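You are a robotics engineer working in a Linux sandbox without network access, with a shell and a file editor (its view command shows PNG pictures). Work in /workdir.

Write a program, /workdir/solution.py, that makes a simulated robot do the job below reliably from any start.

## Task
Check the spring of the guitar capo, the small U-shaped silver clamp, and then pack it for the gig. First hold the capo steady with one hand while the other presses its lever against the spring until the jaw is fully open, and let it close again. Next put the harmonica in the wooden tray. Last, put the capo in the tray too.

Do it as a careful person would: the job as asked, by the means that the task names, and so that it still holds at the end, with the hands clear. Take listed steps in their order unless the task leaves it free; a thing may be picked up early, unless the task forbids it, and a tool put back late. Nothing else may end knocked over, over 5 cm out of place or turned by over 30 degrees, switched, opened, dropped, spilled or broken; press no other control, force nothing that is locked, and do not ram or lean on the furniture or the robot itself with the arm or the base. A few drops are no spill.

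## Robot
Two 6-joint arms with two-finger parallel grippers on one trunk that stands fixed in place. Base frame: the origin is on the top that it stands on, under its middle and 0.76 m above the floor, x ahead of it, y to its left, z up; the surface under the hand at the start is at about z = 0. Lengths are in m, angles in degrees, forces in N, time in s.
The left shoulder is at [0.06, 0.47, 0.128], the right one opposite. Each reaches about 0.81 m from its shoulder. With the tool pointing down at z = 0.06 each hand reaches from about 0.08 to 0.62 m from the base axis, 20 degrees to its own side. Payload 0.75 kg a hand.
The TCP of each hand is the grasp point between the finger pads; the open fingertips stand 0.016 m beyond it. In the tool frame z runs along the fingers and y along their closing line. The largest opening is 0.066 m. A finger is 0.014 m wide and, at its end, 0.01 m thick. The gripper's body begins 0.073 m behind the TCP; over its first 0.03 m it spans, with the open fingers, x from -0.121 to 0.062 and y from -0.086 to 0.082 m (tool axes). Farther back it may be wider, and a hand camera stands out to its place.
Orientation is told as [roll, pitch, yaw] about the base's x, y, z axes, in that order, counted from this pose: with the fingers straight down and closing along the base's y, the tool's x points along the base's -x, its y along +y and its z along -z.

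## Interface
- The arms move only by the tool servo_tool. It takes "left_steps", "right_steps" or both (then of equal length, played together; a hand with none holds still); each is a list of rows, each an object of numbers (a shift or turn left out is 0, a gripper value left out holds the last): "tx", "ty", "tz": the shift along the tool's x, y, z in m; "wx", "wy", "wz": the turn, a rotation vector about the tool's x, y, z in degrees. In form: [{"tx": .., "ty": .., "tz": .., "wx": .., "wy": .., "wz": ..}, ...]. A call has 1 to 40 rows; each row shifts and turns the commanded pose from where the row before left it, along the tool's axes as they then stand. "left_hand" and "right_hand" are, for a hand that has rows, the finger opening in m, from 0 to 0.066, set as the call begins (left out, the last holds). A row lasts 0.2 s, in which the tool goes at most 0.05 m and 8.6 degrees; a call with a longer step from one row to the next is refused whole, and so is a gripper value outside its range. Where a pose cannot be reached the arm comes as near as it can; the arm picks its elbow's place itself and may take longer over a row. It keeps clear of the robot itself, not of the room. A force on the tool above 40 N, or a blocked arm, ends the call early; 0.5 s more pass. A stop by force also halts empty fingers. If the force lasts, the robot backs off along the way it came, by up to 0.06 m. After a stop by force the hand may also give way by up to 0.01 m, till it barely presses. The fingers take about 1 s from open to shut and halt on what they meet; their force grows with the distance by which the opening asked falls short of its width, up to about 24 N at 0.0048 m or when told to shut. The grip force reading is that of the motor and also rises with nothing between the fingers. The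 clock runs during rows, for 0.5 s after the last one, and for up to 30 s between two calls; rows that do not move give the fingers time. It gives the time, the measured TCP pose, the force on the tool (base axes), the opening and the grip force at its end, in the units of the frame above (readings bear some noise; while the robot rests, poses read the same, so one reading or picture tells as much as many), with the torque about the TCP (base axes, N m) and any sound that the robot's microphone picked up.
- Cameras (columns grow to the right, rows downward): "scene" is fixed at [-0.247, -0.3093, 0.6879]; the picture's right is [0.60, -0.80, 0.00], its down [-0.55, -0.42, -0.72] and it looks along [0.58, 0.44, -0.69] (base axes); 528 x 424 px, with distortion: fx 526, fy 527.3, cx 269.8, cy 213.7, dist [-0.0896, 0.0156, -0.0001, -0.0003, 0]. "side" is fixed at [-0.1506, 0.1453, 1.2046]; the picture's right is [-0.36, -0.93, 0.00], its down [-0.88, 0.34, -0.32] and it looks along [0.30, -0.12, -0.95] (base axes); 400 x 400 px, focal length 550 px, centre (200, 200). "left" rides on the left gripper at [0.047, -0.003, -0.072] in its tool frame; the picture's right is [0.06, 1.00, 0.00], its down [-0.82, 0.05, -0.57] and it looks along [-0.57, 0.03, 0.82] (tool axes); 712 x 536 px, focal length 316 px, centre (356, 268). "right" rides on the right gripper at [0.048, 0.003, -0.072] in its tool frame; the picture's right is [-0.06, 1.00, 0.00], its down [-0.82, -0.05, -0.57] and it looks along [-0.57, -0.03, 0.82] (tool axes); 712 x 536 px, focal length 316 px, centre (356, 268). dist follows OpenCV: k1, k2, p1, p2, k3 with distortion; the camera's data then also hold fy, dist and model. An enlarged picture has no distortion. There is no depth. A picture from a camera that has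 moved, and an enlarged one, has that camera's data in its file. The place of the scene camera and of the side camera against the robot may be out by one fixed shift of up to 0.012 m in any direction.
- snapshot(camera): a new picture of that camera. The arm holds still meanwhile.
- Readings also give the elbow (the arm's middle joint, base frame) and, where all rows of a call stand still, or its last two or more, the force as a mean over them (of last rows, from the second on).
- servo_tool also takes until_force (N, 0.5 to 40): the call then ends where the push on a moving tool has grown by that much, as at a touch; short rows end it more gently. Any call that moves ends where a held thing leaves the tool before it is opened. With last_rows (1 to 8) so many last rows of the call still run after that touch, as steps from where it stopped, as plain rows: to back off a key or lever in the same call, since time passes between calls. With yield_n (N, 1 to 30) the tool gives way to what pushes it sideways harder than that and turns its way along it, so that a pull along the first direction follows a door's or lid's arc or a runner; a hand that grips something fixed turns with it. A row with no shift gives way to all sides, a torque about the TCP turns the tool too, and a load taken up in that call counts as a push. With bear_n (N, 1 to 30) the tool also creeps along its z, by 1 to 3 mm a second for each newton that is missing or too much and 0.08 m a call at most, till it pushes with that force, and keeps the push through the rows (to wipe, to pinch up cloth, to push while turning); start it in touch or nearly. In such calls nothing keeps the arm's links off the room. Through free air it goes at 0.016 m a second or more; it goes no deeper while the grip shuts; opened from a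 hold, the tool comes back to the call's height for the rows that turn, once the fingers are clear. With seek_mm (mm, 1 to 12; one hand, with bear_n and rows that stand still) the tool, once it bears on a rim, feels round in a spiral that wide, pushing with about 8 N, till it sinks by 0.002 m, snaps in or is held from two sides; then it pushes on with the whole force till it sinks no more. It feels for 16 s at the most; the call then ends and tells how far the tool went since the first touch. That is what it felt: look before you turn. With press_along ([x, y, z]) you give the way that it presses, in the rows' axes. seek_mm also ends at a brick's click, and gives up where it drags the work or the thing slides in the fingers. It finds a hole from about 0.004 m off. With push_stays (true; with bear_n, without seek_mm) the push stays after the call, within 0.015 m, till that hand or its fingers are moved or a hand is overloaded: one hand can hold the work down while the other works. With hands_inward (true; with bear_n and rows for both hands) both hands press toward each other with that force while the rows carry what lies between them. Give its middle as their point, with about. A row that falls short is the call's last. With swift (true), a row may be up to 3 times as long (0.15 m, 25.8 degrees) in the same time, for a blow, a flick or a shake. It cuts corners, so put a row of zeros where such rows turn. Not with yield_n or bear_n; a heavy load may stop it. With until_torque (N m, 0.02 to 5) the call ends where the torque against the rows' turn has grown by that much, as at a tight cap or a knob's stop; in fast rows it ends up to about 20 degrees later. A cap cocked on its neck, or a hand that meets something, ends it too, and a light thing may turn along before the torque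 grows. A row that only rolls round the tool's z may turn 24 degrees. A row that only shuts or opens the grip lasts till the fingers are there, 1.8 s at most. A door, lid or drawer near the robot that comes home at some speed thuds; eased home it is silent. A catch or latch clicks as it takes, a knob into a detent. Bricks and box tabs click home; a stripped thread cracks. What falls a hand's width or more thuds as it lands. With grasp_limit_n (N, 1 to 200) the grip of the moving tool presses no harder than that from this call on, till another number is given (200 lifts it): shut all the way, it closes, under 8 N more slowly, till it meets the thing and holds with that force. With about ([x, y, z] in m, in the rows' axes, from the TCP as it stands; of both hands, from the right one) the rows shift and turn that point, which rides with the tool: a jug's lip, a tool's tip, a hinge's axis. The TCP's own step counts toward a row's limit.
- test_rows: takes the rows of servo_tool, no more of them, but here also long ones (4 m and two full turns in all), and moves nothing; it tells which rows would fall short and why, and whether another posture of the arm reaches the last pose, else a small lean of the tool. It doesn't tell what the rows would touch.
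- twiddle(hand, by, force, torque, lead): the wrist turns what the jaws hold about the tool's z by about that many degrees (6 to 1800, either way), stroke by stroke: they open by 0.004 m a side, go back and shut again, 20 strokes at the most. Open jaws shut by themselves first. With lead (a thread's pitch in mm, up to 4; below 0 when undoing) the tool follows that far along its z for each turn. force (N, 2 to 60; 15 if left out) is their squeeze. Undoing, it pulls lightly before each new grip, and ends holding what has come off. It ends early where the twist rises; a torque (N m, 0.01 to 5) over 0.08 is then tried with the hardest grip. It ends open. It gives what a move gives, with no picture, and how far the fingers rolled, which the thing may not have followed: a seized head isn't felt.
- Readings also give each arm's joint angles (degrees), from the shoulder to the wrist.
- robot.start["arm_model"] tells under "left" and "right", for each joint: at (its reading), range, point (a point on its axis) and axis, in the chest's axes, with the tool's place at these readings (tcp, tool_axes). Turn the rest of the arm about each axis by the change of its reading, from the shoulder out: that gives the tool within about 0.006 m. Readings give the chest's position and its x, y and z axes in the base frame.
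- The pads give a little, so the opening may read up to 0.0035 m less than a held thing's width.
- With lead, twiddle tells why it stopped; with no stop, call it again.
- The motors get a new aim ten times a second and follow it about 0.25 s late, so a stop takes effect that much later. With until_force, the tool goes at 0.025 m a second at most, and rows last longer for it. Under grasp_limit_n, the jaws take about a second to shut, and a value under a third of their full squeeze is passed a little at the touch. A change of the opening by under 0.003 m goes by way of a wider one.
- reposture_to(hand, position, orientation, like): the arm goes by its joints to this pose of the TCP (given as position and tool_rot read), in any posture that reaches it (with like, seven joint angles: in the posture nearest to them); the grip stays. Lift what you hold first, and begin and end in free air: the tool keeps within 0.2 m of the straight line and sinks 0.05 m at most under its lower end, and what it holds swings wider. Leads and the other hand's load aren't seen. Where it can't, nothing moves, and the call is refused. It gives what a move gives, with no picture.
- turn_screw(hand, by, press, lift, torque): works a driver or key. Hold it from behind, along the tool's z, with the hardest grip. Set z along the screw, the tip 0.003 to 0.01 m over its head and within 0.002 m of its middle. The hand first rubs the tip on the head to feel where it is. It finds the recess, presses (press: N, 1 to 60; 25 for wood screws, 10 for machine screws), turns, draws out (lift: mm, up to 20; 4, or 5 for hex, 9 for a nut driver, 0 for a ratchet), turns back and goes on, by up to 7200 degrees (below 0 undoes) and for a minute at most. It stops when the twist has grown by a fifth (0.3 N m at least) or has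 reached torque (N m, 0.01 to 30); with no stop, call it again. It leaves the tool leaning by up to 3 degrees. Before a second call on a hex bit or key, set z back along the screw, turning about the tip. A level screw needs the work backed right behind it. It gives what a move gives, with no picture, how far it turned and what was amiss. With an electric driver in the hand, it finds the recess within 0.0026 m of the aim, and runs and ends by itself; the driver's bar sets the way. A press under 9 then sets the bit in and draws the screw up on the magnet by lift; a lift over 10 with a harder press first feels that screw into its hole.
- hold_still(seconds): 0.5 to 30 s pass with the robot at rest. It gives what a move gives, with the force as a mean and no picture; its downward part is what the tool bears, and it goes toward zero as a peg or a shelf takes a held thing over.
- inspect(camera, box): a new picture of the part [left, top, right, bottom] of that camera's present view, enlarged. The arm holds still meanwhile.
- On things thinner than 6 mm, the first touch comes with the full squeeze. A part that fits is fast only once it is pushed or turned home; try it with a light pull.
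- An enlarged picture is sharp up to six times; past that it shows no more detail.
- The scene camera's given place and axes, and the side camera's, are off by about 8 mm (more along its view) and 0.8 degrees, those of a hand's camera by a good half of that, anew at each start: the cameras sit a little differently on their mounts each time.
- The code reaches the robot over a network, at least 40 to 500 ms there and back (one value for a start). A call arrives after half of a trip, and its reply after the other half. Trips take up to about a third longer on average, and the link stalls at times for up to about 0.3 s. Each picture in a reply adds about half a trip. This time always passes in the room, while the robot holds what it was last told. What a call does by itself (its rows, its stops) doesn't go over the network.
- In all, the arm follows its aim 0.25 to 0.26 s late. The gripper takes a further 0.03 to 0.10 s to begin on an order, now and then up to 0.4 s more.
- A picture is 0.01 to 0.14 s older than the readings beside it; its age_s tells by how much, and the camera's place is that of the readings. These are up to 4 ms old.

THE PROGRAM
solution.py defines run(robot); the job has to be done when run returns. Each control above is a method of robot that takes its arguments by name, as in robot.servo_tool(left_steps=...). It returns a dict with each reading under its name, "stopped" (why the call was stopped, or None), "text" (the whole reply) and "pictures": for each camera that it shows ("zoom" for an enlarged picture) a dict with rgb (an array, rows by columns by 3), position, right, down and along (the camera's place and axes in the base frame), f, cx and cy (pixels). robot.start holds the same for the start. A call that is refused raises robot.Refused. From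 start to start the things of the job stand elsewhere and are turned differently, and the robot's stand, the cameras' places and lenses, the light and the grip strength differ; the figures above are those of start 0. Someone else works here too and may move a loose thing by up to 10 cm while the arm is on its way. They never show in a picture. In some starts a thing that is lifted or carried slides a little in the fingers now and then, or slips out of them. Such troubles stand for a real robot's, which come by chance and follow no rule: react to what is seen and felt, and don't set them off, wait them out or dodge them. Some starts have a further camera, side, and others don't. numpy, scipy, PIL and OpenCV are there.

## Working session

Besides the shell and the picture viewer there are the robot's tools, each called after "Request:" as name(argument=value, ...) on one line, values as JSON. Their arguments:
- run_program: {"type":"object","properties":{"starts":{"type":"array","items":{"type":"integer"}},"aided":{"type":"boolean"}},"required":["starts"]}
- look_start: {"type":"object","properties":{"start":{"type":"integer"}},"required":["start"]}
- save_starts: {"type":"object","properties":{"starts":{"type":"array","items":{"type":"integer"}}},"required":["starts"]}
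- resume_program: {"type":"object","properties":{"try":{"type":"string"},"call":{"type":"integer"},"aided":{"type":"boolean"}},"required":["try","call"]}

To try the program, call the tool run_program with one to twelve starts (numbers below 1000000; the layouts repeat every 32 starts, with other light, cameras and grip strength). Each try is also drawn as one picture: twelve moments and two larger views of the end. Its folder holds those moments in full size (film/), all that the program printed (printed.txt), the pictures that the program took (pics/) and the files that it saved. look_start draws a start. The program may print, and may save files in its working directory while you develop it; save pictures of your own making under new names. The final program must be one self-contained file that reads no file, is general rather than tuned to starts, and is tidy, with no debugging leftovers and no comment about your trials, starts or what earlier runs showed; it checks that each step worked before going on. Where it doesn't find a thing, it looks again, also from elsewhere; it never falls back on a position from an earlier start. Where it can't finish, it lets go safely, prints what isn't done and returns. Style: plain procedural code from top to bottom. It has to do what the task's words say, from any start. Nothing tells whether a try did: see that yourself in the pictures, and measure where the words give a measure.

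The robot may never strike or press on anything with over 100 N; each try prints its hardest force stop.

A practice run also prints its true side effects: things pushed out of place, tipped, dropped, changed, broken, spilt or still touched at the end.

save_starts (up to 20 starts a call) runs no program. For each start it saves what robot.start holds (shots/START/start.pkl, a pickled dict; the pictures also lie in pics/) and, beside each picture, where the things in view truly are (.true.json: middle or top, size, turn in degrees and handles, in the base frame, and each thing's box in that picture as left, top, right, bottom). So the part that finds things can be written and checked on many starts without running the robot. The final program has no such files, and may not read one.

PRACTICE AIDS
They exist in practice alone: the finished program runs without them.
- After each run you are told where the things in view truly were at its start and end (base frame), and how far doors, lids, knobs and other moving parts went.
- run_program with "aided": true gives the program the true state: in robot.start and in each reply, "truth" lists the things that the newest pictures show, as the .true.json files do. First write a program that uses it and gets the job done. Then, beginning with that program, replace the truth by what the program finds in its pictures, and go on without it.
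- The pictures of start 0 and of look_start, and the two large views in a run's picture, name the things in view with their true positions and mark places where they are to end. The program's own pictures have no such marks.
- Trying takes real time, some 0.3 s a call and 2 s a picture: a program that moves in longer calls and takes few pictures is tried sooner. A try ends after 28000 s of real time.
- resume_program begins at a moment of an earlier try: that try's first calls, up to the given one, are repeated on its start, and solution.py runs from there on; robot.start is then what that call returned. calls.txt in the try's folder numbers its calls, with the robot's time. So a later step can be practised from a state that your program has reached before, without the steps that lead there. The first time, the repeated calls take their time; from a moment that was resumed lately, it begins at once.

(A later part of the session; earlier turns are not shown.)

```bash
cd /workdir && cat dev/models.py dev/find.py
```

```text
# ---------------------------------------------------------------- shapes

TIP = np.array([0.0036, 0.0, 0.0165])  # the middle of a fingertip's edge, in tool axes, with the hand shut


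def finger_corners(opening, side):
    """A wedge-shaped finger: back, pad's near side, tip's two corners, pad's far side."""
    corners = [[0.0111, 0.014, -0.03], [0.0111, 0.0028, -0.03], [0.0051, 0, 0], [-0.0051, 0, 0], [-0.0222, 0.0046, -0.05]]
    return TIP + (np.array(corners) + [0, opening / 2, 0]) * [1, side, 1]


def finger_edges(opening):
    pieces = []
    for side in (-1, 1):
        back, pad, near, far, root = finger_corners(opening, side)
        pieces += split(back, near, [0, side, 0], [0.6, 0.4], 0.005) + split(pad, near, [0, side, 0], [0.3, 0.4], 0.005)
        pieces += split(near, far, [0, 0, 1], [1.5, 1.5], 0.0033) + split(far, root, [-1, 0, 0], [1, 1], 0.006)
    return np.array(pieces)


def block(x, y, z, moves=False):
    """A box from its spans in mm; moves tells whether it turns with the capo's jaw."""
    return np.array([x, y, z]).T / 1000, moves


PIVOT = np.array([0.027, -0.0156, 0.0])
# holds: where the fingertips go (x, y, z in mm), the hand's yaw, and how much less welcome that hold is.
CAPO = dict(
    name="capo", top=0.0115, tall=0.012, piece=0.006, turns=360, faces=(1, -1), tint=GREY, match=0.72, opening=0.02,
    blocks=[block((-32.5, 30.7), (12.3, 19.3), (1.7, 10.3)), block((-31, 25), (9.3, 12.3), (2.2, 9.8)),
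            block((25.2, 32.8), (-19.8, 14.5), (1.7, 10.3)), block((-22, 24), (-18.6, -12.1), (1.7, 10.3), True),
            block((-20, 10.5), (-12.1, -9.6), (2.2, 9.8), True)],
    holds=[(8, 14.3, 1, 0, 0), (-4, 14.3, 1, 180, 7), (0, -14.1, 1, 0, 8), (0, -14.1, 1, 180, 8),
           (29, -1, 1, 90, 8), (29, -1, 1, -90, 8)])
SHINY_CAPO = dict(CAPO, tint=None)  # where its metal mirrors the table or the light, any edge counts
# After a slip it may stand on its long edge, one arm of the U above the other.
STANDING = dict(CAPO, top=0.0385, tall=0.039, turns=180, faces=(1,), match=0.8, holds=[(0, 0, 39, yaw, 0) for yaw in (0, 180)],
                blocks=[block((-32.5, 32.5), (-4.6, 4.6), (29, 38.5)), block((-25, 25), (-4.6, 4.6), (1, 10))])
HARMONICA = dict(
    name="harmonica", top=0.014, tall=0.021, piece=0.009, turns=180, faces=(1,), tint=GREY, match=0.74, opening=0.042,
    blocks=[block((-50, 50), (-12.6, 12.6), (10, 17))],
    holds=[(x, 0, 8, yaw, abs(x) / 8) for x in (-24, -12, 0, 12, 24) for yaw in (0, 180)])
# After a slip it may stand on its long edge, the rims of its covers up, or lean with one end on the tray's wall.
ON_EDGE = dict(HARMONICA, top=0.0255, tall=0.028, piece=0.006, match=0.79,
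               blocks=[block((-47, 47), across, (24, 27)) for across in ((5, 9), (-9, -5))])
LEANING = dict(HARMONICA, top=0.038, tall=0.046, turns=360, match=0.79, tilted=frame([0, 0, 0.024], [0, 28, 0]),
               holds=[(0, 0, 28, yaw, 0) for yaw in (0, 180)])
TRAY = dict(name="tray", top=0.045, tall=0.045, piece=0.018, turns=180, faces=(1,), tint=GREY, match=0.72, blocks=[
    block((-100, 100), (-65, 65), (0, 45))])
FORMS = dict(capo=[CAPO, STANDING], harmonica=[HARMONICA, ON_EDGE, LEANING], tray=[TRAY])
FLOOR = 0.006  # the height of the tray's floor
WALLS = [block(x, y, (0, 45))[0] for x, y in (  # with all that lies beyond them
    ((-200, 200), (-200, -58)), ((-200, 200), (58, 200)), ((-200, -93), (-200, 200)), ((93, 200), (-200, 200)))]


def jaw_frame(angle):
    return frame(PIVOT) @ twist([0, 0, 0, 0, 0, angle]) @ frame(-PIVOT)


def block_edges(shape, eye, angle):
    """The pieces of a shape's edges that show from a point; those against the background count most."""
    places = [jaw_frame(angle) if moves else shape.get("tilted", np.eye(4)) for _, moves in shape["blocks"]]
    rows = []
    for (span, moves), place in zip(shape["blocks"], places):
        facing = np.array([[-1], [1]]) * (apply(inv(place), eye) - span) > 0
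        for axis, one, two in np.ndindex(3, 2, 2):
            a, b = (axis + 1) % 3, (axis + 2) % 3
            if not (facing[one, a] or facing[two, b]):
                continue
            ends, outward = span.copy(), np.zeros(3)
            ends[:, a], ends[:, b] = span[one, a], span[two, b]
            outward[a], outward[b] = 2 * one - 1, 2 * two - 1
            weight = [1.0, 0.6] if outward[2] * eye[2] >= 0 else [0.4, 0.2]
            if facing[one, a] and facing[two, b]:
                outward[2], weight = 0, [0.4, 0.4] if outward[2] else [0.0, 0.1]
            for row in split(*apply(place, ends), place[:3, :3] @ outward, weight, shape["piece"]):
                rows.append(np.r_[row, moves * np.cross([0, 0, 1], row[:3] - PIVOT)])
    rows = np.array(rows)
    hidden = np.zeros(len(rows), bool)
    for (span, _), place in zip(shape["blocks"], places):
        origin = apply(inv(place), eye)
        rays = apply(inv(place), rows[:, :3] + 0.0003 * (rows[:, 6:9] + [0, 0, 0.5 * np.sign(eye[2])])) - origin
        passes = (span[:, None] - origin) / (rays + 1e-12)
        enter, leave = passes.min(axis=0).max(axis=1), passes.max(axis=0).min(axis=1)
        hidden |= (enter < leave) & (enter < 1)
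        rows[enter < leave, 9] = 0
    return rows[~hidden]


def box_points(span, count):
    return np.stack(np.meshgrid(*np.linspace(*span, count).T), axis=-1).reshape(-1, 3)


def shape_points(shape):
    return np.vstack([box_points(span, 3) for span, _ in shape["blocks"]])


def finger_points(opening):
    """Points on the backs of both fingers, in tool axes."""
    return np.array([TIP + [wide * 0.0051 + slope * back, side * (opening / 2 + max(0.47 * back, 0.0065)), -back]
                     for side in (-1, 1) for wide, slope in ((1, 0.2), (-1, -0.34)) for back in np.arange(0, 0.055, 0.005)])


def clearance(points, pose, spans):
    """How far each set of points stays from some boxes; below zero where it enters one."""
    local = apply(inv(pose), points)
    return np.min([np.maximum(low - local, local - high).max(axis=-1).min(axis=-1) for low, high in spans], axis=0)

# ---------------------------------------------------------------- finding things

LYING = [0.012, 0.012, 0.012, 0.05, 0.05, 0.15, 1e-6]  # how far a thing on the table may be from its guess
FINE = (0.25, 0.12, 0.06)  # the scales for a fit from a good guess, as shares of a piece of edge
CLOSE = (0.2, 0.1, 0.06)


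def calibrate(hand, picture):
    """Set the hand camera's place so that the fingertips lie where the picture shows them."""
    view, pieces = view_of(picture), finger_edges(reading(hand, "opening"))
    fits = []
    for shift in np.r_[np.zeros((1, 3)), np.eye(3), -np.eye(3)] * 0.006:
        fits.append(fit(view, lambda eye, angle: pieces, tool(hand) @ frame(shift), [0.005] * 3 + [0.008] * 3 + [1e-6],
                        GREY, [0.0016, 0.0008, 0.0004, 0.0002]))
    pose, _, match, _ = max(fits, key=lambda found: found[2])
    if match > state[hand].get("calibrated", 0):
        state[hand].update(calibrated=match, correction=inv(view["camera"]) @ tool(hand) @ inv(pose) @ view["camera"])


def hand_view(hand, picture):
    """A hand camera's picture with the fingers masked out."""
    view = dict(view_of(picture, state[hand]["correction"]), tip=apply(tool(hand), TIP))
    for side in (-1, 1):
        back, _, near, far, root = finger_corners(reading(hand, "opening"), side)
        outline = [near, far, root + 0.4 * (root - far), back, back + [0.002, side * 0.1, -0.035],
                   root + [0, side * 0.1, -0.02]]
        hull = cv2.convexHull(project(view, apply(tool(hand), outline)).astype(np.int32))
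        cv2.fillConvexPoly(view["clear"], hull, 0)
    view["clear"] = cv2.erode(view["clear"], np.ones((5, 5)))
    return view


def candidates(view, shape, face, centre, radius, count=4):
    """Places on the table around a point where the picture looks most like the shape seen from above."""
    cell = shape["piece"] / 4
    pieces = block_edges(shape, np.array([0, 0, 10.0]), 0)
    pieces = pieces[(pieces[:, 9] > 0.5) & (np.abs(pieces[:, 5]) < np.hypot(pieces[:, 3], pieces[:, 4]))]
    rim = int(np.abs(pieces[:, :2]).max() / cell) + 2
    size = int(radius / cell) + rim
    grid = np.mgrid[-size:size + 1, -size:size + 1, :1][..., 0].transpose(1, 2, 0) * cell
    found = []
    for yaw in np.arange(0, shape["turns"], 6):
        plane = frame([centre[0], centre[1], shape["top"]], [0, 0, yaw]) @ np.diag([1, face, 1, 1])
        pixels = project(view, apply(plane, grid))
        colours = sample(view["colours"], pixels)
        flat = np.dstack([colours @ shape["tint"] / 0.06, colours.mean(axis=2) / 0.25]).astype(np.float32)
        clear = cv2.erode(sample(view["clear"], pixels), np.ones((5, 5))) > 0.99
        strength = {}
        for axis in (0, 1):
            step = cv2.GaussianBlur(flat, (0, 0), sigmaX=(2.0, 0.8)[axis], sigmaY=(0.8, 2.0)[axis])
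            step = 2.5 * np.gradient(step, axis=axis)
            for sign in (-1, 1):
                value = np.log1p(np.maximum(sign * step[..., 0], 0) ** 2) + 0.4 * np.log1p(step[..., 1] ** 2)
                strength[axis, sign] = cv2.dilate(np.minimum(value, 2.0) * clear, np.ones((2, 2)))
        score = np.zeros((2 * (size - rim) + 1,) * 2, np.float32)
        for piece in pieces:
            axis, (i, j) = int(abs(piece[7]) > abs(piece[6])), rim + np.rint(piece[:2] / cell).astype(int)
            score += strength[axis, int(np.sign(piece[6 + axis]))][i:i + len(score), j:j + len(score)]
        peaks = np.argwhere(score == cv2.dilate(score, np.ones((9, 9))))
        for i, j in peaks[np.argsort(-score[tuple(peaks.T)])[:count]]:
            found.append((score[i, j] / len(pieces), plane @ frame(grid[i + rim, j + rim] - [0, 0, shape["top"]])))
    chosen = []
    for score, pose in sorted(found, key=lambda entry: -entry[0]):
        apart = [untwist(inv(other) @ pose) for other in chosen]
        if len(chosen) < count and all(np.linalg.norm(a[:3]) > 2 * shape["piece"] or 0.4 < abs(a[5]) for a in apart):
            chosen.append(pose)
    return chosen


def wood(view):
    """How surely each pixel has the tray's colour, which is yellower than the table's."""
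    colours = cv2.GaussianBlur(view["colours"], (0, 0), 1.0)
    red, yellow = colours @ [1, -1, 0], colours @ [-0.75, 1.75, -1]
    excess = yellow - np.percentile(yellow[view["clear"] > 0], 20)
    return np.clip((excess - 0.06) / 0.1, 0, 1) * (red > 0) * (red < 0.6)


def two_tone(view):
    return dict(view, colours=(wood(view)[..., None] * [-0.095, 0.095, 0]).astype(np.float32))


def refine(view, shape, pose, spread, scales, angle):
    blurs = [scale * shape["piece"] for scale in scales]
    return fit(view, lambda eye, bend: block_edges(shape, eye, bend), pose, spread, shape["tint"], blurs, angle)


def best_fit(view, shape, guesses, spread, scales=(0.5, *FINE), angles=(0.0,)):
    fits = [refine(view, shape, pose, spread, scales, angle) for pose in guesses for angle in angles]
    return max(fits, key=lambda found: found[2] * min(1, found[3] / 0.5))


def look(hand):
    return hand_view(hand, state["robot"].snapshot(camera=hand)["pictures"][hand])


def look_past(hand):
    """A look with the thing in the hand masked out as well."""
    view = look(hand)
    if state[hand]["thing"]:
        for span, _ in state[hand]["thing"]["blocks"]:
            corners = box_points(span + [[-0.003], [0.003]], 2)
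            hull = cv2.convexHull(project(view, apply(tool(hand) @ state[hand]["held"], corners)).astype(np.int32))
            cv2.fillConvexPoly(view["clear"], hull, 0)
    return view


def level(view, pose):
    """Lay a fitted pose flat. Its tilt is the hand's own; from afar, trust the table's height over the picture's."""
    if pose is None:
        return None
    pose = turned(pose, view["tip"], np.cross(pose[:3, 2], [0, 0, 1]))
    ray = pose[:3, 3] - view["camera"][:3, 3]
    doubt = np.interp(np.linalg.norm(ray), [0.06, 0.25], [0, 1])
    return frame(pose[:3, 3] - ray / ray[2] * doubt * pose[2, 3], [0, 0, heading(pose)]) @ mirror(pose)


def wooden(view, shape, pose):
    """Whether a fit lies on the tray's wall, which can have a thing's outline but not its colour."""
    top = box_points(shape["blocks"][0][0], 5).reshape(5, 5, 5, 3)[1:-1, 1:-1, -1]
    return sample(wood(view), project(view, apply(pose @ shape.get("tilted", np.eye(4)), top))).mean() > 0.9


def sight(view, shape, centre, radius, margin=0.0):
    """The pose in which the picture shows the shape around a point; None if it does not."""
    view = two_tone(view) if shape is TRAY else view
    guesses = [pose for face in shape["faces"] for pose in candidates(view, shape, face, centre, radius)]
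    pose, _, match, seen = best_fit(view, shape, guesses, LYING)
    if match < shape["match"] + margin:
        return None
    if shape is TRAY:
        return nearest_turn(pose, np.eye(4)) if seen > 0.15 else None
    return pose if seen > 0.4 and not wooden(view, shape, pose) else None


def follow(view, shape, expected):
    """The pose in which a close picture shows a thing near where it is expected; None if it does not."""
    guesses = [pose for face in shape["faces"] for pose in candidates(view, shape, face, expected[:2, 3], 0.03)]
    pose, _, match, seen = best_fit(view, shape, guesses, LYING)
    guesses = [expected @ frame([0, shift * shape["piece"], 0]) for shift in (0, -0.4, 0.4)]
    near = best_fit(view, shape, guesses, np.multiply(LYING, 0.5), CLOSE)
    if near[2] + 0.06 > match:
        pose, match, seen = near[0], near[2] + 0.06, near[3]
    if shape is CAPO:  # its edges are sharp enough to tell the hand's own tilt
        guesses = [pose @ frame([shift, 0, 0]) for shift in (0, -0.004, 0.004)]
        pose, _, sharp, seen = best_fit(view, SHINY_CAPO, guesses, [0.005] * 3 + [0.06, 0.1, 0.05, 1e-6], CLOSE)
        match = max(match, sharp - 0.2)
    return pose if match > shape["match"] and seen > 0.4 else None


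def follow_tray(view, expected):
    """The tray's pose from its silhouette, however little of it shows; None if it is not near where it is expected."""
    gain = cv2.resize((wood(view) - 0.5) * view["clear"], None, fx=0.25, fy=0.25, interpolation=cv2.INTER_AREA)
    corners, spread = box_points(TRAY["blocks"][0][0], 2), np.array([0.015, 0.015, 0.006, 0.07, 0.07, 0.07])
    to_tip, from_tip = frame(view["tip"]), frame(-view["tip"]) @ expected

    def merit(change):
        pixels = (project(view, apply(to_tip @ twist(change) @ from_tip, corners)) - 1.5) / 4
        outline = cv2.convexHull(np.int32(16 * np.clip(pixels, -1e4, 1e4)))
        inside = cv2.fillConvexPoly(np.zeros(gain.shape, np.uint8), outline, 1, shift=4)
        return gain[inside > 0].sum() / 4 - np.sum((change / spread) ** 2)

    random, mean, scatter = np.random.default_rng(0), np.zeros(6), np.diag(spread ** 2)
    for _ in range(16):
        best = np.array(sorted(random.multivariate_normal(mean, scatter, 300), key=merit)[-30:])
        scatter = 0.75 * (best - mean).T @ (best - mean) / len(best) + 0.25 * scatter
        mean = best.mean(axis=0)
    pose = to_tip @ twist(mean) @ from_tip
    _, _, match, seen = best_fit(two_tone(view), TRAY, [pose], np.multiply(LYING, 0.1), FINE[2:])
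    return pose if match > TRAY["match"] and seen > 0.08 else None


def against_tray(view, tray, pose):
    """A thing's flat pose in the tray's axes, from the poses in which one picture shows the two."""
    eye, inside = apply(inv(tray), view["camera"][:3, 3]), inv(tray) @ pose
    ray = inside[:3, 3] - eye
    return frame(eye + ray * (FLOOR - eye[2]) / ray[2], [0, 0, heading(inside)]) @ mirror(pose)
```

```bash
cd /workdir && cat dev/pick.py
```

```text
# ---------------------------------------------------------------- picking up and setting down

LOOKOUTS = dict(
    capo=[(0.36, -0.12), (0.48, -0.12), (0.42, 0.02), (0.24, -0.12), (0.22, 0.04), (0.40, -0.28), (0.36, 0.14)],
    harmonica=[(0.21, 0.25), (0.11, 0.25), (0.33, 0.25), (0.21, 0.08), (0.40, 0.10), (0.24, 0.40)],
    tray=[(0.20, 0.05), (0.20, 0.14), (0.20, -0.04), (0.30, 0.05)])
INWARD = dict(left=-90, right=90)  # the yaw at which a hand's camera looks toward the other arm
PARKED = dict(left=tool_frame([0.30, 0.32, 0.22], [0, 0, 0]), right=tool_frame([0.38, -0.24, 0.22], [0, 0, 0]))
BENCH = frame([0.42, -0.18, 0.0])  # free table in front of the right arm
TRAVEL = 0.095  # a thing carried this high clears the tray and the pedals even if it tilts in the fingers


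def rise(hand, height):
    for _ in range(2):
        lack = height - tool(hand)[2, 3]
        if lack < 0.005 or move(hand, within_reach(hand, shifted(tool(hand), [0, 0, lack]))):
            return


def park(hand):
    rise(hand, 0.15)
    move(hand, PARKED[hand], stride=0.035)


def look_down(hand, x, y, yaw, height):
    """A picture from above that has a place in its upper half, which the fingers leave free."""
    rise(hand, 0.12)
    goal = frame([x, y, 0], [0, 0, yaw]) @ tool_frame([-0.03, 0, height], [0, 0, 0])
    move(hand, within_reach(hand, goal), stride=0.035, opening=None if holding(hand) else 0.066)
    return look_past(hand)


def search(hand, name):
    """Look for a thing from above, over its last known place first; gives the form in which it lies, or None.

    The first round takes only a clear match, and none where the hand has twice come down in vain."""
    for margin, turn, misses in ((0.08, 0, state["misses"]), (0.0, 20, [])):
        for x, y in ([state[name][:2, 3]] if name in state else []) + LOOKOUTS[name]:
            view = look_down(hand, x, y, *((INWARD[hand] + turn, 0.25) if name == "tray" else (turn, 0.23)))
            for shape in FORMS[name] if name in state else FORMS[name][:1]:
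                pose = level(view, sight(view, shape, (x, y), 0.22, margin))
                vain = [place for form, place in misses if form is shape]
                if pose is not None and sum(np.linalg.norm(pose[:3, 3] - place) < 0.04 for place in vain) < 2:
                    state[name] = pose
                    return shape
    return None


def room(points):
    """How far each set of points, given in the tray's axes, stays from its walls and from the packed harmonica."""
    free = clearance(points, np.eye(4), WALLS)
    if state.get("packed") is None:
        return free
    return np.minimum(free, clearance(points, state["packed"], [block((-51, 51), (-14, 14), (-10, 21))[0]]))


def by_tray(pose, margin):
    """Whether the middle of a thing lies within a margin of the tray's outline, or inside it."""
    return "tray" in state and np.all(np.abs((inv(state["tray"]) @ pose)[:2, 3]) < np.add([0.1, 0.065], margin))


def room_around(pose, points):
    """How far points stay from the tray and its load, on that side of its walls where a thing lies."""
    if not by_tray(pose, 0.08):
        return 0.05
    points = apply(inv(state["tray"]), points)
    return room(points) if by_tray(pose, 0) else clearance(points, np.eye(4), [TRAY["blocks"][0][0]])


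def choose_grip(hand, shape):
    """The tool's pose on a lying thing that is most upright, keeps the fingers off the tray and suits the wrist.

    Also gives the room that it leaves the fingers."""
    pose = state[shape["name"]]
    if by_tray(pose, 0.08):
        view = look(hand)
        tray, seen = follow_tray(view, state["tray"]), sight(view, shape, pose[:2, 3], 0.04)
        if tray is not None and seen is not None:
            state["tray"] = upright(pose) @ inv(upright(against_tray(view, tray, nearest_turn(seen, pose))))
    fingers, options = finger_points(shape["opening"] + 0.005), []
    for x, y, z, yaw, cost in shape["holds"]:
        for lean in range(-21, 22, 7):
            grip = tool_frame(np.array([x, y, z + 0.2 * abs(lean)]) / 1000, [lean, 0, yaw]) @ frame(-TIP)
            goal = within_reach(hand, upright(pose @ grip))
            free = room_around(pose, apply(goal, fingers))
            slant, strain = np.degrees(np.arcsin(goal[2, 1])), abs(posture(hand, goal)[5]) / 100
            demerit = cost + (slant / 10) ** 2 + (lean / 14) ** 2 + max(0, 0.008 - free) / 0.001 + strain
            options.append((demerit, len(options), grip, free))
    return min(options)[2:]


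def above(hand, shape, grip, gap):
    """The tool's pose for a grip, raised till the fingertips are a gap over the thing's top."""
    goal = upright(state[shape["name"]] @ grip)
    return within_reach(hand, shifted(goal, [0, 0, shape["tall"] + gap - apply(grip, TIP)[2]]))


def close_in(hand, shape, grip, gap):
    """Bring the open fingers a gap over a lying thing and look again; gives how far off it was, or None if it is lost."""
    name, opening = shape["name"], shape["opening"]
    last, hover = state[name], above(hand, shape, grip, gap)
    if gap < 0.01:
        settle(hand, hover, 0.06 * opening, stride=0.012, opening=opening)
    else:
        narrow = by_tray(last, 0.08) and apply(hover, TIP)[2] < TRAY["tall"] + 0.015
        settle(hand, hover, 0.004, opening=opening if narrow else 0.05)
    view = look(hand)
    found = level(view, follow(view, shape, last))
    if found is not None:
        state[name] = nearest_turn(found, last) if shape["turns"] < 360 else found
        change = inv(upright(last @ grip)) @ upright(state[name] @ grip)
        off = np.linalg.norm(change[:3, 3])
        if abs(heading(change)) < 15 and off < (0.02 if gap < 0.01 else 0.035):
            return off
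    state["misses"].append((shape, last[:3, 3]))
    return None


def come_down(hand, shape, grip):
    """Lower the open fingers around a lying thing in stages; False if it has moved or something is in their way."""
    for gap in (0.08, 0.03, 0.005, 0.005):
        off = close_in(hand, shape, grip, gap)
        if off is None:
            return False
        if gap < 0.01 and off < 0.007:
            goal = within_reach(hand, upright(state[shape["name"]] @ grip))
            settle(hand, goal, 0.0015, stride=0.012, tries=2)
            return np.linalg.norm(tool(hand)[:3, 3] - goal[:3, 3]) < 0.009
    return False


def draw_clear(hand, shape, grip):
    """Press the shut fingertips on a thing and draw it to its freer side: off the tray's wall, or over onto its face."""
    pose = state[shape["name"]]
    across, body = 0.035 * (pose @ grip)[:3, 1] * [1, 1, 0], apply(pose, shape_points(shape))
    way = max(across, -across, key=lambda shift: room_around(pose, body + shift))
    if all(close_in(hand, shape, grip, gap) is not None for gap in (0.08, 0.045)):
        shut(hand)
        if settle(hand, shifted(above(hand, shape, grip, 0.009), 0.07 * way), 0.002, stride=0.012):
            touch_down(hand, way)


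def holding(hand):
    """Whether the fingers still have the thing; if it has slipped out, note where to look for it."""
    arm = state[hand]
    if arm["thing"] and reading(hand, "opening") < 0.004:
        state[arm["thing"]["name"]] = tool(hand) @ arm["held"]
        arm["thing"] = None
    return arm["thing"] is not None


def measure_held(hand):
    """Measure in a picture how the thing sits in the fingers; False if it is gone or does not show clearly."""
    arm = state[hand]
    if not holding(hand):
        return False
    view, shape, fits = look(hand), dict(arm["thing"], tint=None), []
    for tilt in (0, -0.2, 0.2, -0.45, 0.45):
        pose, _, match, _ = best_fit(view, shape, [tool(hand) @ turned(arm["held"], TIP, [0, tilt, 0])],
                                     [0.005, 0.002, 0.003, 0.05, 0.08, 0.05, 1e-6])
        fits.append((match - 0.15 * abs(tilt), len(fits), pose))
    if max(fits)[0] > 0.7:
        arm["held"] = inv(tool(hand)) @ max(fits)[2]
    return max(fits)[0] > 0.7


def pick_up(hand, name):
    """Find a thing, grip it and lift it a little; nothing to do if the hand has it already."""
    for attempt in range(10):
        if holding(hand):
            break
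        shape = search(hand, name)
        if shape is None or (attempt > 2 and by_tray(state[name], 0)):  # better left than shoved about in the tray
            return False
        (grip, free), opening = choose_grip(hand, shape), shape["opening"]
        if shape is STANDING or (free < 0.001 * attempt and shape is not LEANING):
            draw_clear(hand, shape, grip)
            continue
        if not (come_down(hand, shape, grip) and 0.28 * opening < shut(hand) < 0.76 * opening):
            set_fingers(hand, opening)
            continue
        held = inv(tool(hand)) @ state[name]
        held = turned(held, TIP, np.cross(held[:3, 1], [0, np.sign(held[1, 1]), 0]))  # the pads square it up
        held = shifted(held, [0, -apply(held @ grip, TIP)[1], 0])
        state[hand].update(thing=HARMONICA if shape is LEANING else shape, held=held @ shape.get("tilted", np.eye(4)))
        move(hand, within_reach(hand, shifted(tool(hand), [0, 0, 0.03])), stride=0.012)
        measure_held(hand)
    return holding(hand)


def tool_for(hand, place, height):
    """The tool pose that has the held thing level above a place, as far as a small tilt of the hand allows."""
    arm = state[hand]
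    goal = place @ mirror(arm["held"]) @ inv(arm["held"])
    axis = np.cross(goal[:3, 2], [0, 0, -1])
    goal = turned(goal, apply(goal, TIP), axis * max(1 - np.radians(15) / (np.linalg.norm(axis) + 1e-9), 0))
    sag = place[2, 3] - apply(within_reach(hand, goal) @ arm["held"], shape_points(arm["thing"]) * [1, 1, 0])[:, 2].min()
    return within_reach(hand, shifted(goal, [0, 0, height + sag]))


def carry(hand, place, height, within=0.005):
    """Bring the held thing over a place; False if it is lost on the way or something is in its way."""
    return holding(hand) and settle(hand, tool_for(hand, place, height), within, stride=0.018) and holding(hand)


def set_down(hand, place):
    """Lower the held thing onto a place, open the fingers a little and lift them away; keep it if it lands too high."""
    arm, landed = state[hand], False
    if carry(hand, place, 0.009, 0.0025):
        touch_down(hand)
        landed = holding(hand) and tool(hand)[2, 3] < tool_for(hand, place, 0.015)[2, 3]
    if landed:
        state[arm["thing"]["name"]], arm["thing"] = place @ mirror(arm["held"]), None
        set_fingers(hand, reading(hand, "opening") + 0.009)
    rise(hand, 0.12)
    return landed
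```

```bash
cd /workdir && cat dev/job.py; cat dev/dbg.py; cat dev/drop2.py
```

```text
# ---------------------------------------------------------------- checking the spring

JAW_STOP = 25.0  # degrees, with the jaw fully open
PRESENTED = tool_frame([0.41, -0.06, 0.13], [0, 72, -90])
STAND_BY = tool_frame([0.36, 0.17, 0.2], [0, 0, -90])
PRESS = frame([-0.0135, -0.0008, 0.0098], [0, 30, 0]) @ frame(-TIP)  # the left fingertips just inside the U
SIDES = np.array([0, -1, 1, 0, 2, -2, 1, -1, 0, 3, -3]) * 0.0009  # the offsets across the U at which to feel for it


def jaw_angle():
    """The jaw's angle in degrees as the holding hand's camera shows it; None if it does not."""
    if not holding("right"):
        return None
    _, angle, match, _ = best_fit(look("right"), SHINY_CAPO, [tool("right") @ state["right"]["held"]],
                                  [0.002] * 3 + [0.04, 0.06, 0.04, 0.06], FINE, np.radians(np.arange(0, 26, 5)))
    return np.degrees(angle) if match > 0.8 else None


def well_held():
    """Whether the capo is seen to sit about square in the fingers, with the tips well down on its bar."""
    if not measure_held("right"):
        return False
    grip = inv(state["right"]["held"])
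    x, y, z = apply(grip, TIP)
    askew = np.linalg.norm(untwist(tool_frame([0, 0, 0], [0, 0, 0]) @ upright(grip))[3:])
    return np.degrees(askew) < 20 and -0.003 < x < 0.021 and y > 0.008 and z < 0.009


def present_capo():
    """Hold the capo out to the left hand, open end up; if it sits askew, set it down and grip it anew."""
    for _ in range(7):
        if not pick_up("right", "capo"):
            return False
        if well_held():
            rise("right", 0.1)
            if holding("right"):
                settle("right", PRESENTED, 0.006, stride=0.018)
                steady("right")
            if well_held():
                return True
        if holding("right"):
            rise("right", 0.11)
        if carry("right", BENCH, 0.07):
            set_down("right", BENCH)
    return False


def face_capo(aim):
    """Bring the shut left fingers before the capo's U by their own camera; gives the capo's pose, or None."""
    capo = tool("right") @ state["right"]["held"]
    move("left", STAND_BY, stride=0.035, opening=0.066)
    for back, count, step in ((0.062, 4, 0.009), (0.035, 1, 0.004), (0.018, 0, 0)):
        if not settle("left", upright(capo @ aim) @ frame([0, 0, -back]), 0.003 if count else 0.002, tries=3):
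            return None
        view, grid = look("left"), step * np.arange(-count, count + 1)
        spread = [0.002 + 0.7 * step] * 3 + [0.03] * 3 + [1e-6]
        guesses = [shifted(capo, view["camera"][:3, :2] @ [x, y]) for x in grid for y in grid]
        capo = best_fit(view, SHINY_CAPO, guesses, spread, FINE[:2])[0]
        guesses = [shifted(capo, z * view["camera"][:3, 2]) for z in grid]
        capo, _, match, _ = best_fit(view, SHINY_CAPO, guesses, spread, FINE)
        if match < 0.8 or (reading("left", "opening") > 0.003 and shut("left") > 0.003):
            return None
    return capo if well_held() else None


def enter_capo(inside, sides, give):
    """Feel the shut left fingers into the U, which they only just fit.

    Where they butt on it, the holding arm gives way; then draw back and try a little to one side."""
    holder = tool("right")[:3, 3]

    def goal(side, back):
        return shifted(inside, tool("right")[:3, 3] - holder) @ frame([0, side, -back])

    for side in sides:
        for back in (0.028, 0.028, *np.linspace(0.024, 0, 9), 0):
            if back > 0.016:
                rest = tool("right")[:3, 3]
            if not (move("left", goal(side, back), stride=0.008) and holding("right")):
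                return False
            short = (inv(tool("left")) @ goal(side, 0))[2, 3]
            if short < 0.001 or (back < 0.016 and np.linalg.norm(tool("right")[:3, 3] - rest) > give):
                break
        if short < 0.0035:
            return True
    return False


def press_lever():
    """Part the left fingers so that one presses the lever to its stop, then ease it back; False if it fell short."""
    inside = tool("left") @ mirror(state["right"]["held"])

    def part_fingers(opening, back=0.0):
        along = frame([0, -np.clip(opening - 0.01, 0, 0.02) / 2, -back])
        send({"left": [inverse("left", upright(inside @ along), joints("left")) + LEAD_STILL] * 5}, opening)
        return reading("left", "opening")

    width, stalls, opened = 0.0, 0, False
    for asked in [0.008, 0.014, *np.arange(0.02, 0.048, 0.0033)]:
        before, width = width, part_fingers(asked)
        if asked > 0.017 and asked - width < 0.001:  # no spring to be felt: the finger is off the lever
            return False
        if asked > 0.021 and width - before < 0.0017:
            stalls += 1
            opened = (jaw_angle() or 0) > JAW_STOP - 2 * min(stalls, 3)  # the more it is felt, the less need be seen
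        if opened or not holding("right"):
            break
    for asked in np.linspace(width, 0.008, 4):
        part_fingers(asked, 0.003)
    shut("left")
    return opened


def leave_capo(capo):
    """Slide the shut left fingers out of the U's open end, a pull that cannot tip the capo; work them if they stick."""
    goal = shifted(tool("left"), -0.025 * capo[:3, 0])
    for _ in range(4):
        move("left", goal, stride=0.005)
        if (tool("left") - goal)[:3, 3] @ capo[:3, 0] < 0.008:
            return
        move("left", tool("left"))
        set_fingers("left", 0.008)
        shut("left")


def check_spring():
    for attempt, shift in enumerate((0, 0.002, 0, 0.004, -0.002, 0.002) * 2):
        if not holding("right"):
            park("left")
        if not present_capo():
            return False
        aim, opened = shifted(PRESS, [shift, 0, 0]), False
        capo = face_capo(aim)
        sides = np.roll(SIDES, -4 * attempt)[:4]
        if capo is not None and enter_capo(upright(capo @ aim), sides, 0.0022 + 0.0003 * attempt):
            opened = press_lever()
            if reading("left", "opening") < 0.004:
                leave_capo(capo)
        move("left", tool("left") @ frame([0, 0, -0.05]), stride=0.012)
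        closed = (jaw_angle() or 0) < 8
        move("left", STAND_BY, stride=0.035)
        if opened and closed:
            return True
    return False


# ---------------------------------------------------------------- packing

HOVER = 0.06  # a thing this far above the tray's floor is just clear of its rim
HARMONICA_PLACE = frame([-0.032, 0.001, FLOOR], [0, 0, 41])  # in the tray's axes; leaves one end for the capo


def hover_over_tray(hand, place, height):
    """Bring the held thing over a place in the tray's axes, correcting the tray's pose from there; False if it is gone."""
    for _ in range(4):
        last = state["tray"]
        if not carry(hand, last @ place, height, 0.004):
            return False
        measure_held(hand)
        view = look_past(hand)
        tray = level(view, follow_tray(view, last))
        if tray is None:
            return False
        state["tray"] = tray
        if np.linalg.norm(((tray - last) @ place)[:2, 3]) < 0.004:
            break
    return True


def capo_place():
    """The place with the most room for the capo and the fingers, with the hand's camera over a corner of the tray."""
    grip = mirror(state["right"]["held"]) @ inv(state["right"]["held"])
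    points = np.vstack([apply(grip, finger_points(0.023)), apply(mirror(state["right"]["held"]), shape_points(CAPO))])
    shifts = np.mgrid[-0.068:0.069:0.004, -0.036:0.037:0.004, FLOOR:1].reshape(3, -1).T
    far = np.linalg.norm(apply(state["tray"], shifts) - state["right"]["points"][1], axis=1)
    options = []
    for facing in range(115, 136, 5):
        yaw = facing - heading(grip @ tool_frame([0, 0, 0], [0, 0, 0]))
        placed = apply(frame(turn=[0, 0, yaw]), points) + shifts[:, None]
        merit = room(placed) - 0.1 * np.maximum(far - 0.57, 0)
        options.append((merit.max(), yaw, shifts[merit.argmax()]))
    _, yaw, shift = max(options)
    return frame(shift, [0, 0, yaw])


def harmonica_place():
    grip = inv(state["left"]["held"])
    return nearest_turn(HARMONICA_PLACE, grip @ tool_frame([0, 0, 0], [0, 0, 0]))


def put_in_tray(hand, choose_place):
    """Set the held thing down at the chosen place in the tray's axes; False if it slips or stays held."""
    for _ in range(3):
        rise(hand, 0.13)
        if not holding(hand):
            break
        place = choose_place()
        if hover_over_tray(hand, place, TRAVEL) and hover_over_tray(hand, place, HOVER):
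            if carry(hand, state["tray"] @ place, HOVER, 0.003) and set_down(hand, state["tray"] @ place):
                return True
        if not holding(hand) or search(hand, "tray") is None:
            break
    return False


def seen_in_tray(hand, name):
    """The pose in the tray's axes at which a thing lies inside it; None if it is not seen there."""
    for shift, turn, height in ((0.0, 0, 0.21), (0.03, 25, 0.19), (0.02, -25, 0.25)):
        x, y = state["tray"][:2, 3]
        view = look_down(hand, x + shift, y, INWARD[hand] + turn, height)
        tray = sight(view, TRAY, (x, y), 0.13)
        for shape in FORMS[name][:2]:
            pose = None if tray is None else sight(view, shape, tray[:2, 3], 0.08)
            if pose is None:
                continue
            state["tray"], inside = level(view, tray), against_tray(view, tray, pose)
            if np.all(np.abs(apply(inside, shape_points(shape))[:, :2]) < [0.097, 0.062]):
                state[name] = state["tray"] @ inside
                return inside
    return None


def pack(hand, name, choose_place):
    """Put a thing in the tray and see that it lies there; if it slips on the way, pick it up and set it down anew."""
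    for _ in range(7):
        if not pick_up(hand, name):
            break
        if put_in_tray(hand, choose_place):
            pose = seen_in_tray(hand, name)
            if pose is not None:
                return pose
    return None if holding(hand) else seen_in_tray(hand, name)


def pack_harmonica():
    carry("right", BENCH, 0.03)
    if search("left", "tray") is None:
        return False
    state["packed"] = pack("left", "harmonica", harmonica_place)
    return state["packed"] is not None


def pack_capo():
    park("left")
    return pack("right", "capo", capo_place) is not None


def let_go():
    """Set down whatever is still held, and take both hands away."""
    for hand, x, y in (("left", 0.38, 0.22), ("right", *BENCH[:2, 3])):
        if holding(hand):
            place = frame([x, y, 0], [0, 0, heading(tool(hand) @ state[hand]["held"])])
            rise(hand, 0.13)
            if carry(hand, place, TRAVEL):
                set_down(hand, place)
        park(hand)


def run(robot):
    set_up(robot)
    for hand in ("left", "right"):
        calibrate(hand, robot.start["pictures"][hand])
    steps = [("check the capo's spring", check_spring), ("put the harmonica in the tray", pack_harmonica),
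             ("put the capo in the tray", pack_capo)]
    try:
        park("right")
        search("left", "tray")
        while steps and steps[0][1]():
            steps.pop(0)
    except robot.Refused as refusal:
        print("A call was refused:", refusal)
    try:
        let_go()
    except robot.Refused as refusal:
        print("A call was refused:", refusal)
    print("Not done: " + "; ".join(name for name, _ in steps) if steps else "All done.")

import pickle, time
np.set_printoptions(precision=4, suppress=True, linewidth=220)
LOG = []; DEPTH = [0]
def log(*a):
    with open('log.txt', 'a') as f: print('%6.1f' % state['readings']['t'], ' ' * DEPTH[0], *a, file=f)
def ps(p):
    if isinstance(p, np.ndarray) and p.shape == (4, 4):
        return '(%.1f %.1f %.1f | %.1f %.1f %.1f)' % (*(p[:3, 3] * 1000), *Rotation.from_matrix(upright(p)[:3, :3]).as_euler('xyz', degrees=True)) + ' M' * int(np.linalg.det(p) < 0)
    if isinstance(p, dict): return p.get('name', 'view') + {0.0255: '-edge', 0.038: '-lean', 0.0385: '-stand'}.get(p.get('top'), '')
    if isinstance(p, float): return '%.4f' % p
    if isinstance(p, tuple) and len(p) == 2 and isinstance(p[0], np.ndarray): return ps(p[0]) + ' ' + ps(float(p[1]))
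    if isinstance(p, (list, tuple)) or callable(p): return '..'
    return str(p)
def true(name):
    for x in state.get('truth', []):
        if x['name'] == name and (name != 'capo jaw' or 'now' in x): return x
def look(hand):
    r = state['robot'].snapshot(camera=hand)
    for x in r.get('truth', []):
        state['truth'] = [x] + [y for y in state.get('truth', []) if not (y['name'] == x['name'] and ('centre' in y) == ('centre' in x))]
    LOG.append(dict(tag=str(len(LOG)), hand=hand, pic=r['pictures'][hand], fits=[], correction=state[hand]['correction'], thing=state[hand]['thing'], held=state[hand].get('held'),
                    readings={k: v for k, v in state['readings'].items() if k not in ('pictures', 'text', 'truth')}, truth=list(r.get('truth', []))))
    view = hand_view(hand, r['pictures'][hand]); view['log'] = len(LOG) - 1
    return view
_best_fit = best_fit
def best_fit(view, shape, guesses, spread, *a, **k):
    r = _best_fit(view, shape, guesses, spread, *a, **k)
    LOG[view['log']]['fits'].append((shape, guesses, spread, r))
    t = true(dict(capo='guitar capo', harmonica='harmonica', tray='wooden tray')[shape['name']]); j = true('capo jaw')
    log('FIT', view['log'], shape['name'] + {0.0255: '-edge', 0.038: '-lean', 0.0385: '-stand'}.get(shape['top'], ''), ps(r[0]), 'jaw %.1f m %.2f s %.2f' % (np.degrees(r[1]), r[2], r[3]),
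        *(['TIP', np.round(1e3 * apply(inv(r[0]) @ tool('left'), TIP), 1)] if shape['name'] == 'capo' and LOG[view['log']]['hand'] == 'left' else []),
        *(['TRUE', t.get('centre'), t.get('yaw'), j and j['now']] if t else []))
    return r
_move = move
def move(hand, goal, *a, **k):
    ok = _move(hand, goal, *a, **k)
    log('move', hand, np.round(goal[:3, 3] * 1000).astype(int), 'err', np.round((tool(hand)[:3, 3] - goal[:3, 3]) * 1000, 1), '%.1f' % np.degrees(np.linalg.norm(untwist(inv(goal) @ tool(hand))[3:])), 'F', np.round(reading(hand, 'ft_force')).astype(int), 'open', reading(hand, 'opening'), 'R', np.round((tool('right')[:3, 3] - PRESENTED[:3, 3]) * 1e3, 1) if hand == 'left' and tool('right')[2, 2] > -0.6 else '')
    return ok
def hull(hand, q):
    pose = forward(hand, q)[0]
    body = np.vstack([box_points(np.array([[-0.121, -0.03, -0.11], [0.0, 0.03, -0.073]]), 5), box_points(np.array([[-0.035, -0.086, -0.11], [0.04, 0.082, -0.073]]), 5), box_points(np.array([[-0.04, -0.04, -0.23], [0.04, 0.04, -0.11]]), 4)])
    arm = state[hand]; P = np.eye(4); pts = []
    for axis, point, turn in zip(arm['axes'], arm['points'], np.radians(q - arm['at'])):
        pts.append(apply(P, point)); link = twist(np.r_[0, 0, 0, axis * turn]); link[:3, 3] = point - link[:3, :3] @ point; P = P @ link
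    links = np.vstack([np.linspace(pts[1], pts[2], 10), np.linspace(pts[2], apply(pose, WRIST), 12)])
    tips = apply(pose, box_points(np.array([[-0.01, -0.045, -0.06], [0.01, 0.045, -0.03]]), 3))
    return np.vstack([np.c_[apply(pose, body), np.zeros(len(body))], np.c_[links, np.full(len(links), 0.04)], np.c_[tips, np.zeros(len(tips))]])
def gap(hand, commands):
    other = 'left' if hand == 'right' else 'right'
    b = hull(other, joints(other)); best = 9; low = 9
    for q in commands[::2] + commands[-1:]:
        a = hull(hand, q); best = min(best, (np.linalg.norm(a[:, None, :3] - b[:, :3], axis=2) - a[:, 3:] - b[:, 3]).min()); low = min(low, (a[:-27, 2] - a[:-27, 3]).min())
    if best < 0.05 or low < 0.03: log('GAP', hand, '%.0f low %.0f' % (best * 1e3, low * 1e3))
_send = send
def send(paths, opening=None):
    for h in paths: gap(h, paths[h])
    ok = _send(paths, opening)
    if not ok: log('STOPPED', state['readings']['stopped'])
    for h in paths:
        if opening is not None and abs(opening - state[h].get('asked', -1)) > 1e-6:
            state[h]['asked'] = opening; log('fingers', h, '%.4f' % opening, reading(h, 'opening'), reading(h, 'finger_force'))
    for line in state['readings']['text'].split('\n'):
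        if 'sound' in line or 'thud' in line or 'heard' in line: log('SOUND', line)
    return ok
_touch = touch_down
def touch_down(hand, *a):
    p = tool(hand); _touch(hand, *a)
    log('TOUCH', hand, np.round(p[:3, 3] * 1e3, 1), np.round((tool(hand)[:3, 3] - p[:3, 3]) * 1e3, 1), np.round(reading(hand, 'ft_force')), reading(hand, 'opening'), state['readings']['stopped'])
def traced(name):
    f = globals()[name]
    def g(*a, **k):
        log('>', name, *map(ps, a)); DEPTH[0] += 1
        r = f(*a, **k)
        DEPTH[0] -= 1
        log('<', name, ps(r), *(['held', ps(inv(state[a[0]]['held']))] if name == 'measure_held' else []))
        return r
    globals()[name] = g
for _n in 'search come_down measure_held pick_up set_down jaw_angle present_capo face_capo enter_capo leave_capo press_lever check_spring hover_over_tray follow_tray capo_place put_in_tray seen_in_tray pack let_go choose_grip draw_clear'.split():
    if _n in globals(): traced(_n)
_run = run
def run(robot):
    t0 = time.time()
    try: _run(robot)
    finally:
        for l in LOG: l['pic'] = dict(l['pic'], rgb=cv2.imencode('.png', l['pic']['rgb'])[1])
        pickle.dump(LOG, open('log.pkl', 'wb')); log('END real %.0f s' % (time.time() - t0), 'cal', state['left'].get('calibrated'), state['right'].get('calibrated'))

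# practice only: harmonica part alone, with drops of my own
DROPS = dict(right=3)
_send2 = send
def send(paths, opening=None):
    for h in paths:
        arm = state[h]
        if DROPS.get(h, 0) > 0 and arm['thing'] and opening is None and len(paths) == 1 and reading(h, 'opening') > 0.004:
            if 'rnd' not in state: state['rnd'] = np.random.default_rng(int(abs(state['robot'].start['left_position'][0] * 1e4 + state['robot'].start['pictures']['left']['rgb'].sum())))
            rnd = state['rnd']
            if 'edge' not in state: state['edge'] = rnd.uniform(-0.03, 0.015)
            for k, q in enumerate(paths[h]):
                c = (inv(state['tray']) @ forward(h, q)[0] @ arm['held'])[:3, 3]
                d = max(abs(c[0]) - 0.1, abs(c[1]) - 0.065)
                if d < state['edge'] and c[2] > 0.06:
                    state.pop('edge'); DROPS[h] -= 1
                    _send2({h: paths[h][:k + 1] + [q] * 2})
                    log('MY DROP', h, np.round(c * 1e3))
                    _send2({h: [q] * 4}, reading(h, 'opening') + 0.01); _send2({h: [q] * 7}, 0)
                    return False
    return _send2(paths, opening)
def check_spring(): return True
```

```bash
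cd /workdir && sed -i 's/top))).mean() > 0.9$/top))).mean() > 0.95/' dev/find.py && grep -n "mean() > 0.9" dev/find.py && sh mk.sh dev/dbg.py && python -c "import ast;ast.parse(open('solution.py').read())" && cat rep.py && cat t65.py
```

```text
121:    return sample(wood(view), project(view, apply(pose @ shape.get("tilted", np.eye(4)), top))).mean() > 0.95
import sys,glob,re,os
for d in sorted(glob.glob('runs/%s_*'%sys.argv[1]),key=lambda x:int(x.split('start')[1])):
    if not os.path.exists(d+'/log.txt'): continue
    T=open(d+'/log.txt').read().split('\n');c=lambda k:sum(k in l for l in T)
    print(d,'| t',T[-2].split()[0],'search',c('> search'),'downF',c('< come_down False'),'enter',c('> enter_capo'),'enterF',c('< enter_capo False'),'trayF',c('< hover_over_tray False'),'setdown',c('> set_down'),'seenF',c('< seen_in_tray None'),'jaw',[l.split()[-1][:4] for l in T if '< jaw_angle' in l])
    m={}
    for l in T:
        r=re.search(r'FIT \d+ (\w+).* m ([\d.]+) s ([\d.]+)',l)
        if r: m.setdefault(r[1],[]).append(r[2][1:] if r[2][0]=='0' else '1')
    print('   m',*['%s:%s'%(k[0],' '.join(sorted(v)[:3])) for k,v in m.items()],'| in tray',*[' '.join(l.split()[3:5]+l.split()[-1:]) for l in T if '< seen_in_tray (' in l])
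    on=False;w=[]
    for l in T:
        if '> press_lever' in l: on=True
        if on and 'fingers left' in l: w.append((float(l.split()[3]),float(l.split()[4])))
        if '< press_lever' in l:
            on=False
            if w: print('   press first %.1f max %.1f/%.1f last %.1f/%.1f'%tuple(1e3*x for x in (w[0][1],max(w)[1],max(w)[0],w[-2][1],w[-2][0])),end='')
            w=[]
    h=[(l.split()[0],re.findall(r'[-\d.]+',l.split('held (')[1])) for l in T if '< measure_held' in l]
    print('  held x/z/tilt',*['%.0f/%.0f/%.0f'%(float(v[0]),float(v[2]),float(v[4])) for t,v in h])
    for l in T:
        if 'STOPPED' in l: print('   ',' '.join(l.split())[:110])
import sys,pickle
for d in sys.argv[1:]:
    L=pickle.load(open('runs/'+d+'/log.pkl','rb')); last={}
    print('==',d)
    ev=[(float(l.split()[0]),' '.join(l.split()[1:])[:90]) for l in open('runs/'+d+'/log.txt') if any(k in l for k in('MY DROP','draw_clear right','< come_down','< set_down','< seen_in','< pick_up','STOPPED','< search capo','TOUCH','< choose'))]
    for l in L:
        for x in l['truth']:
            if x['name'] in('aa battery','guitar capo','wooden tray') and 'centre' in x:
                if x['name']=='guitar capo' and l['thing']: continue
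                c=tuple(x['centre'])
                if x['name'] not in last or max(abs(a-b) for a,b in zip(c,last[x['name']]))>0.004: ev.append((l['readings']['t'],'   TRUE %s %s %s pic %s'%(x['name'],c,x.get('yaw'),l['tag']))); last[x['name']]=c
    for t,e in sorted(ev,key=lambda e:e[0])[:90]:
        if t>60: print('%6.1f'%t,e)
```

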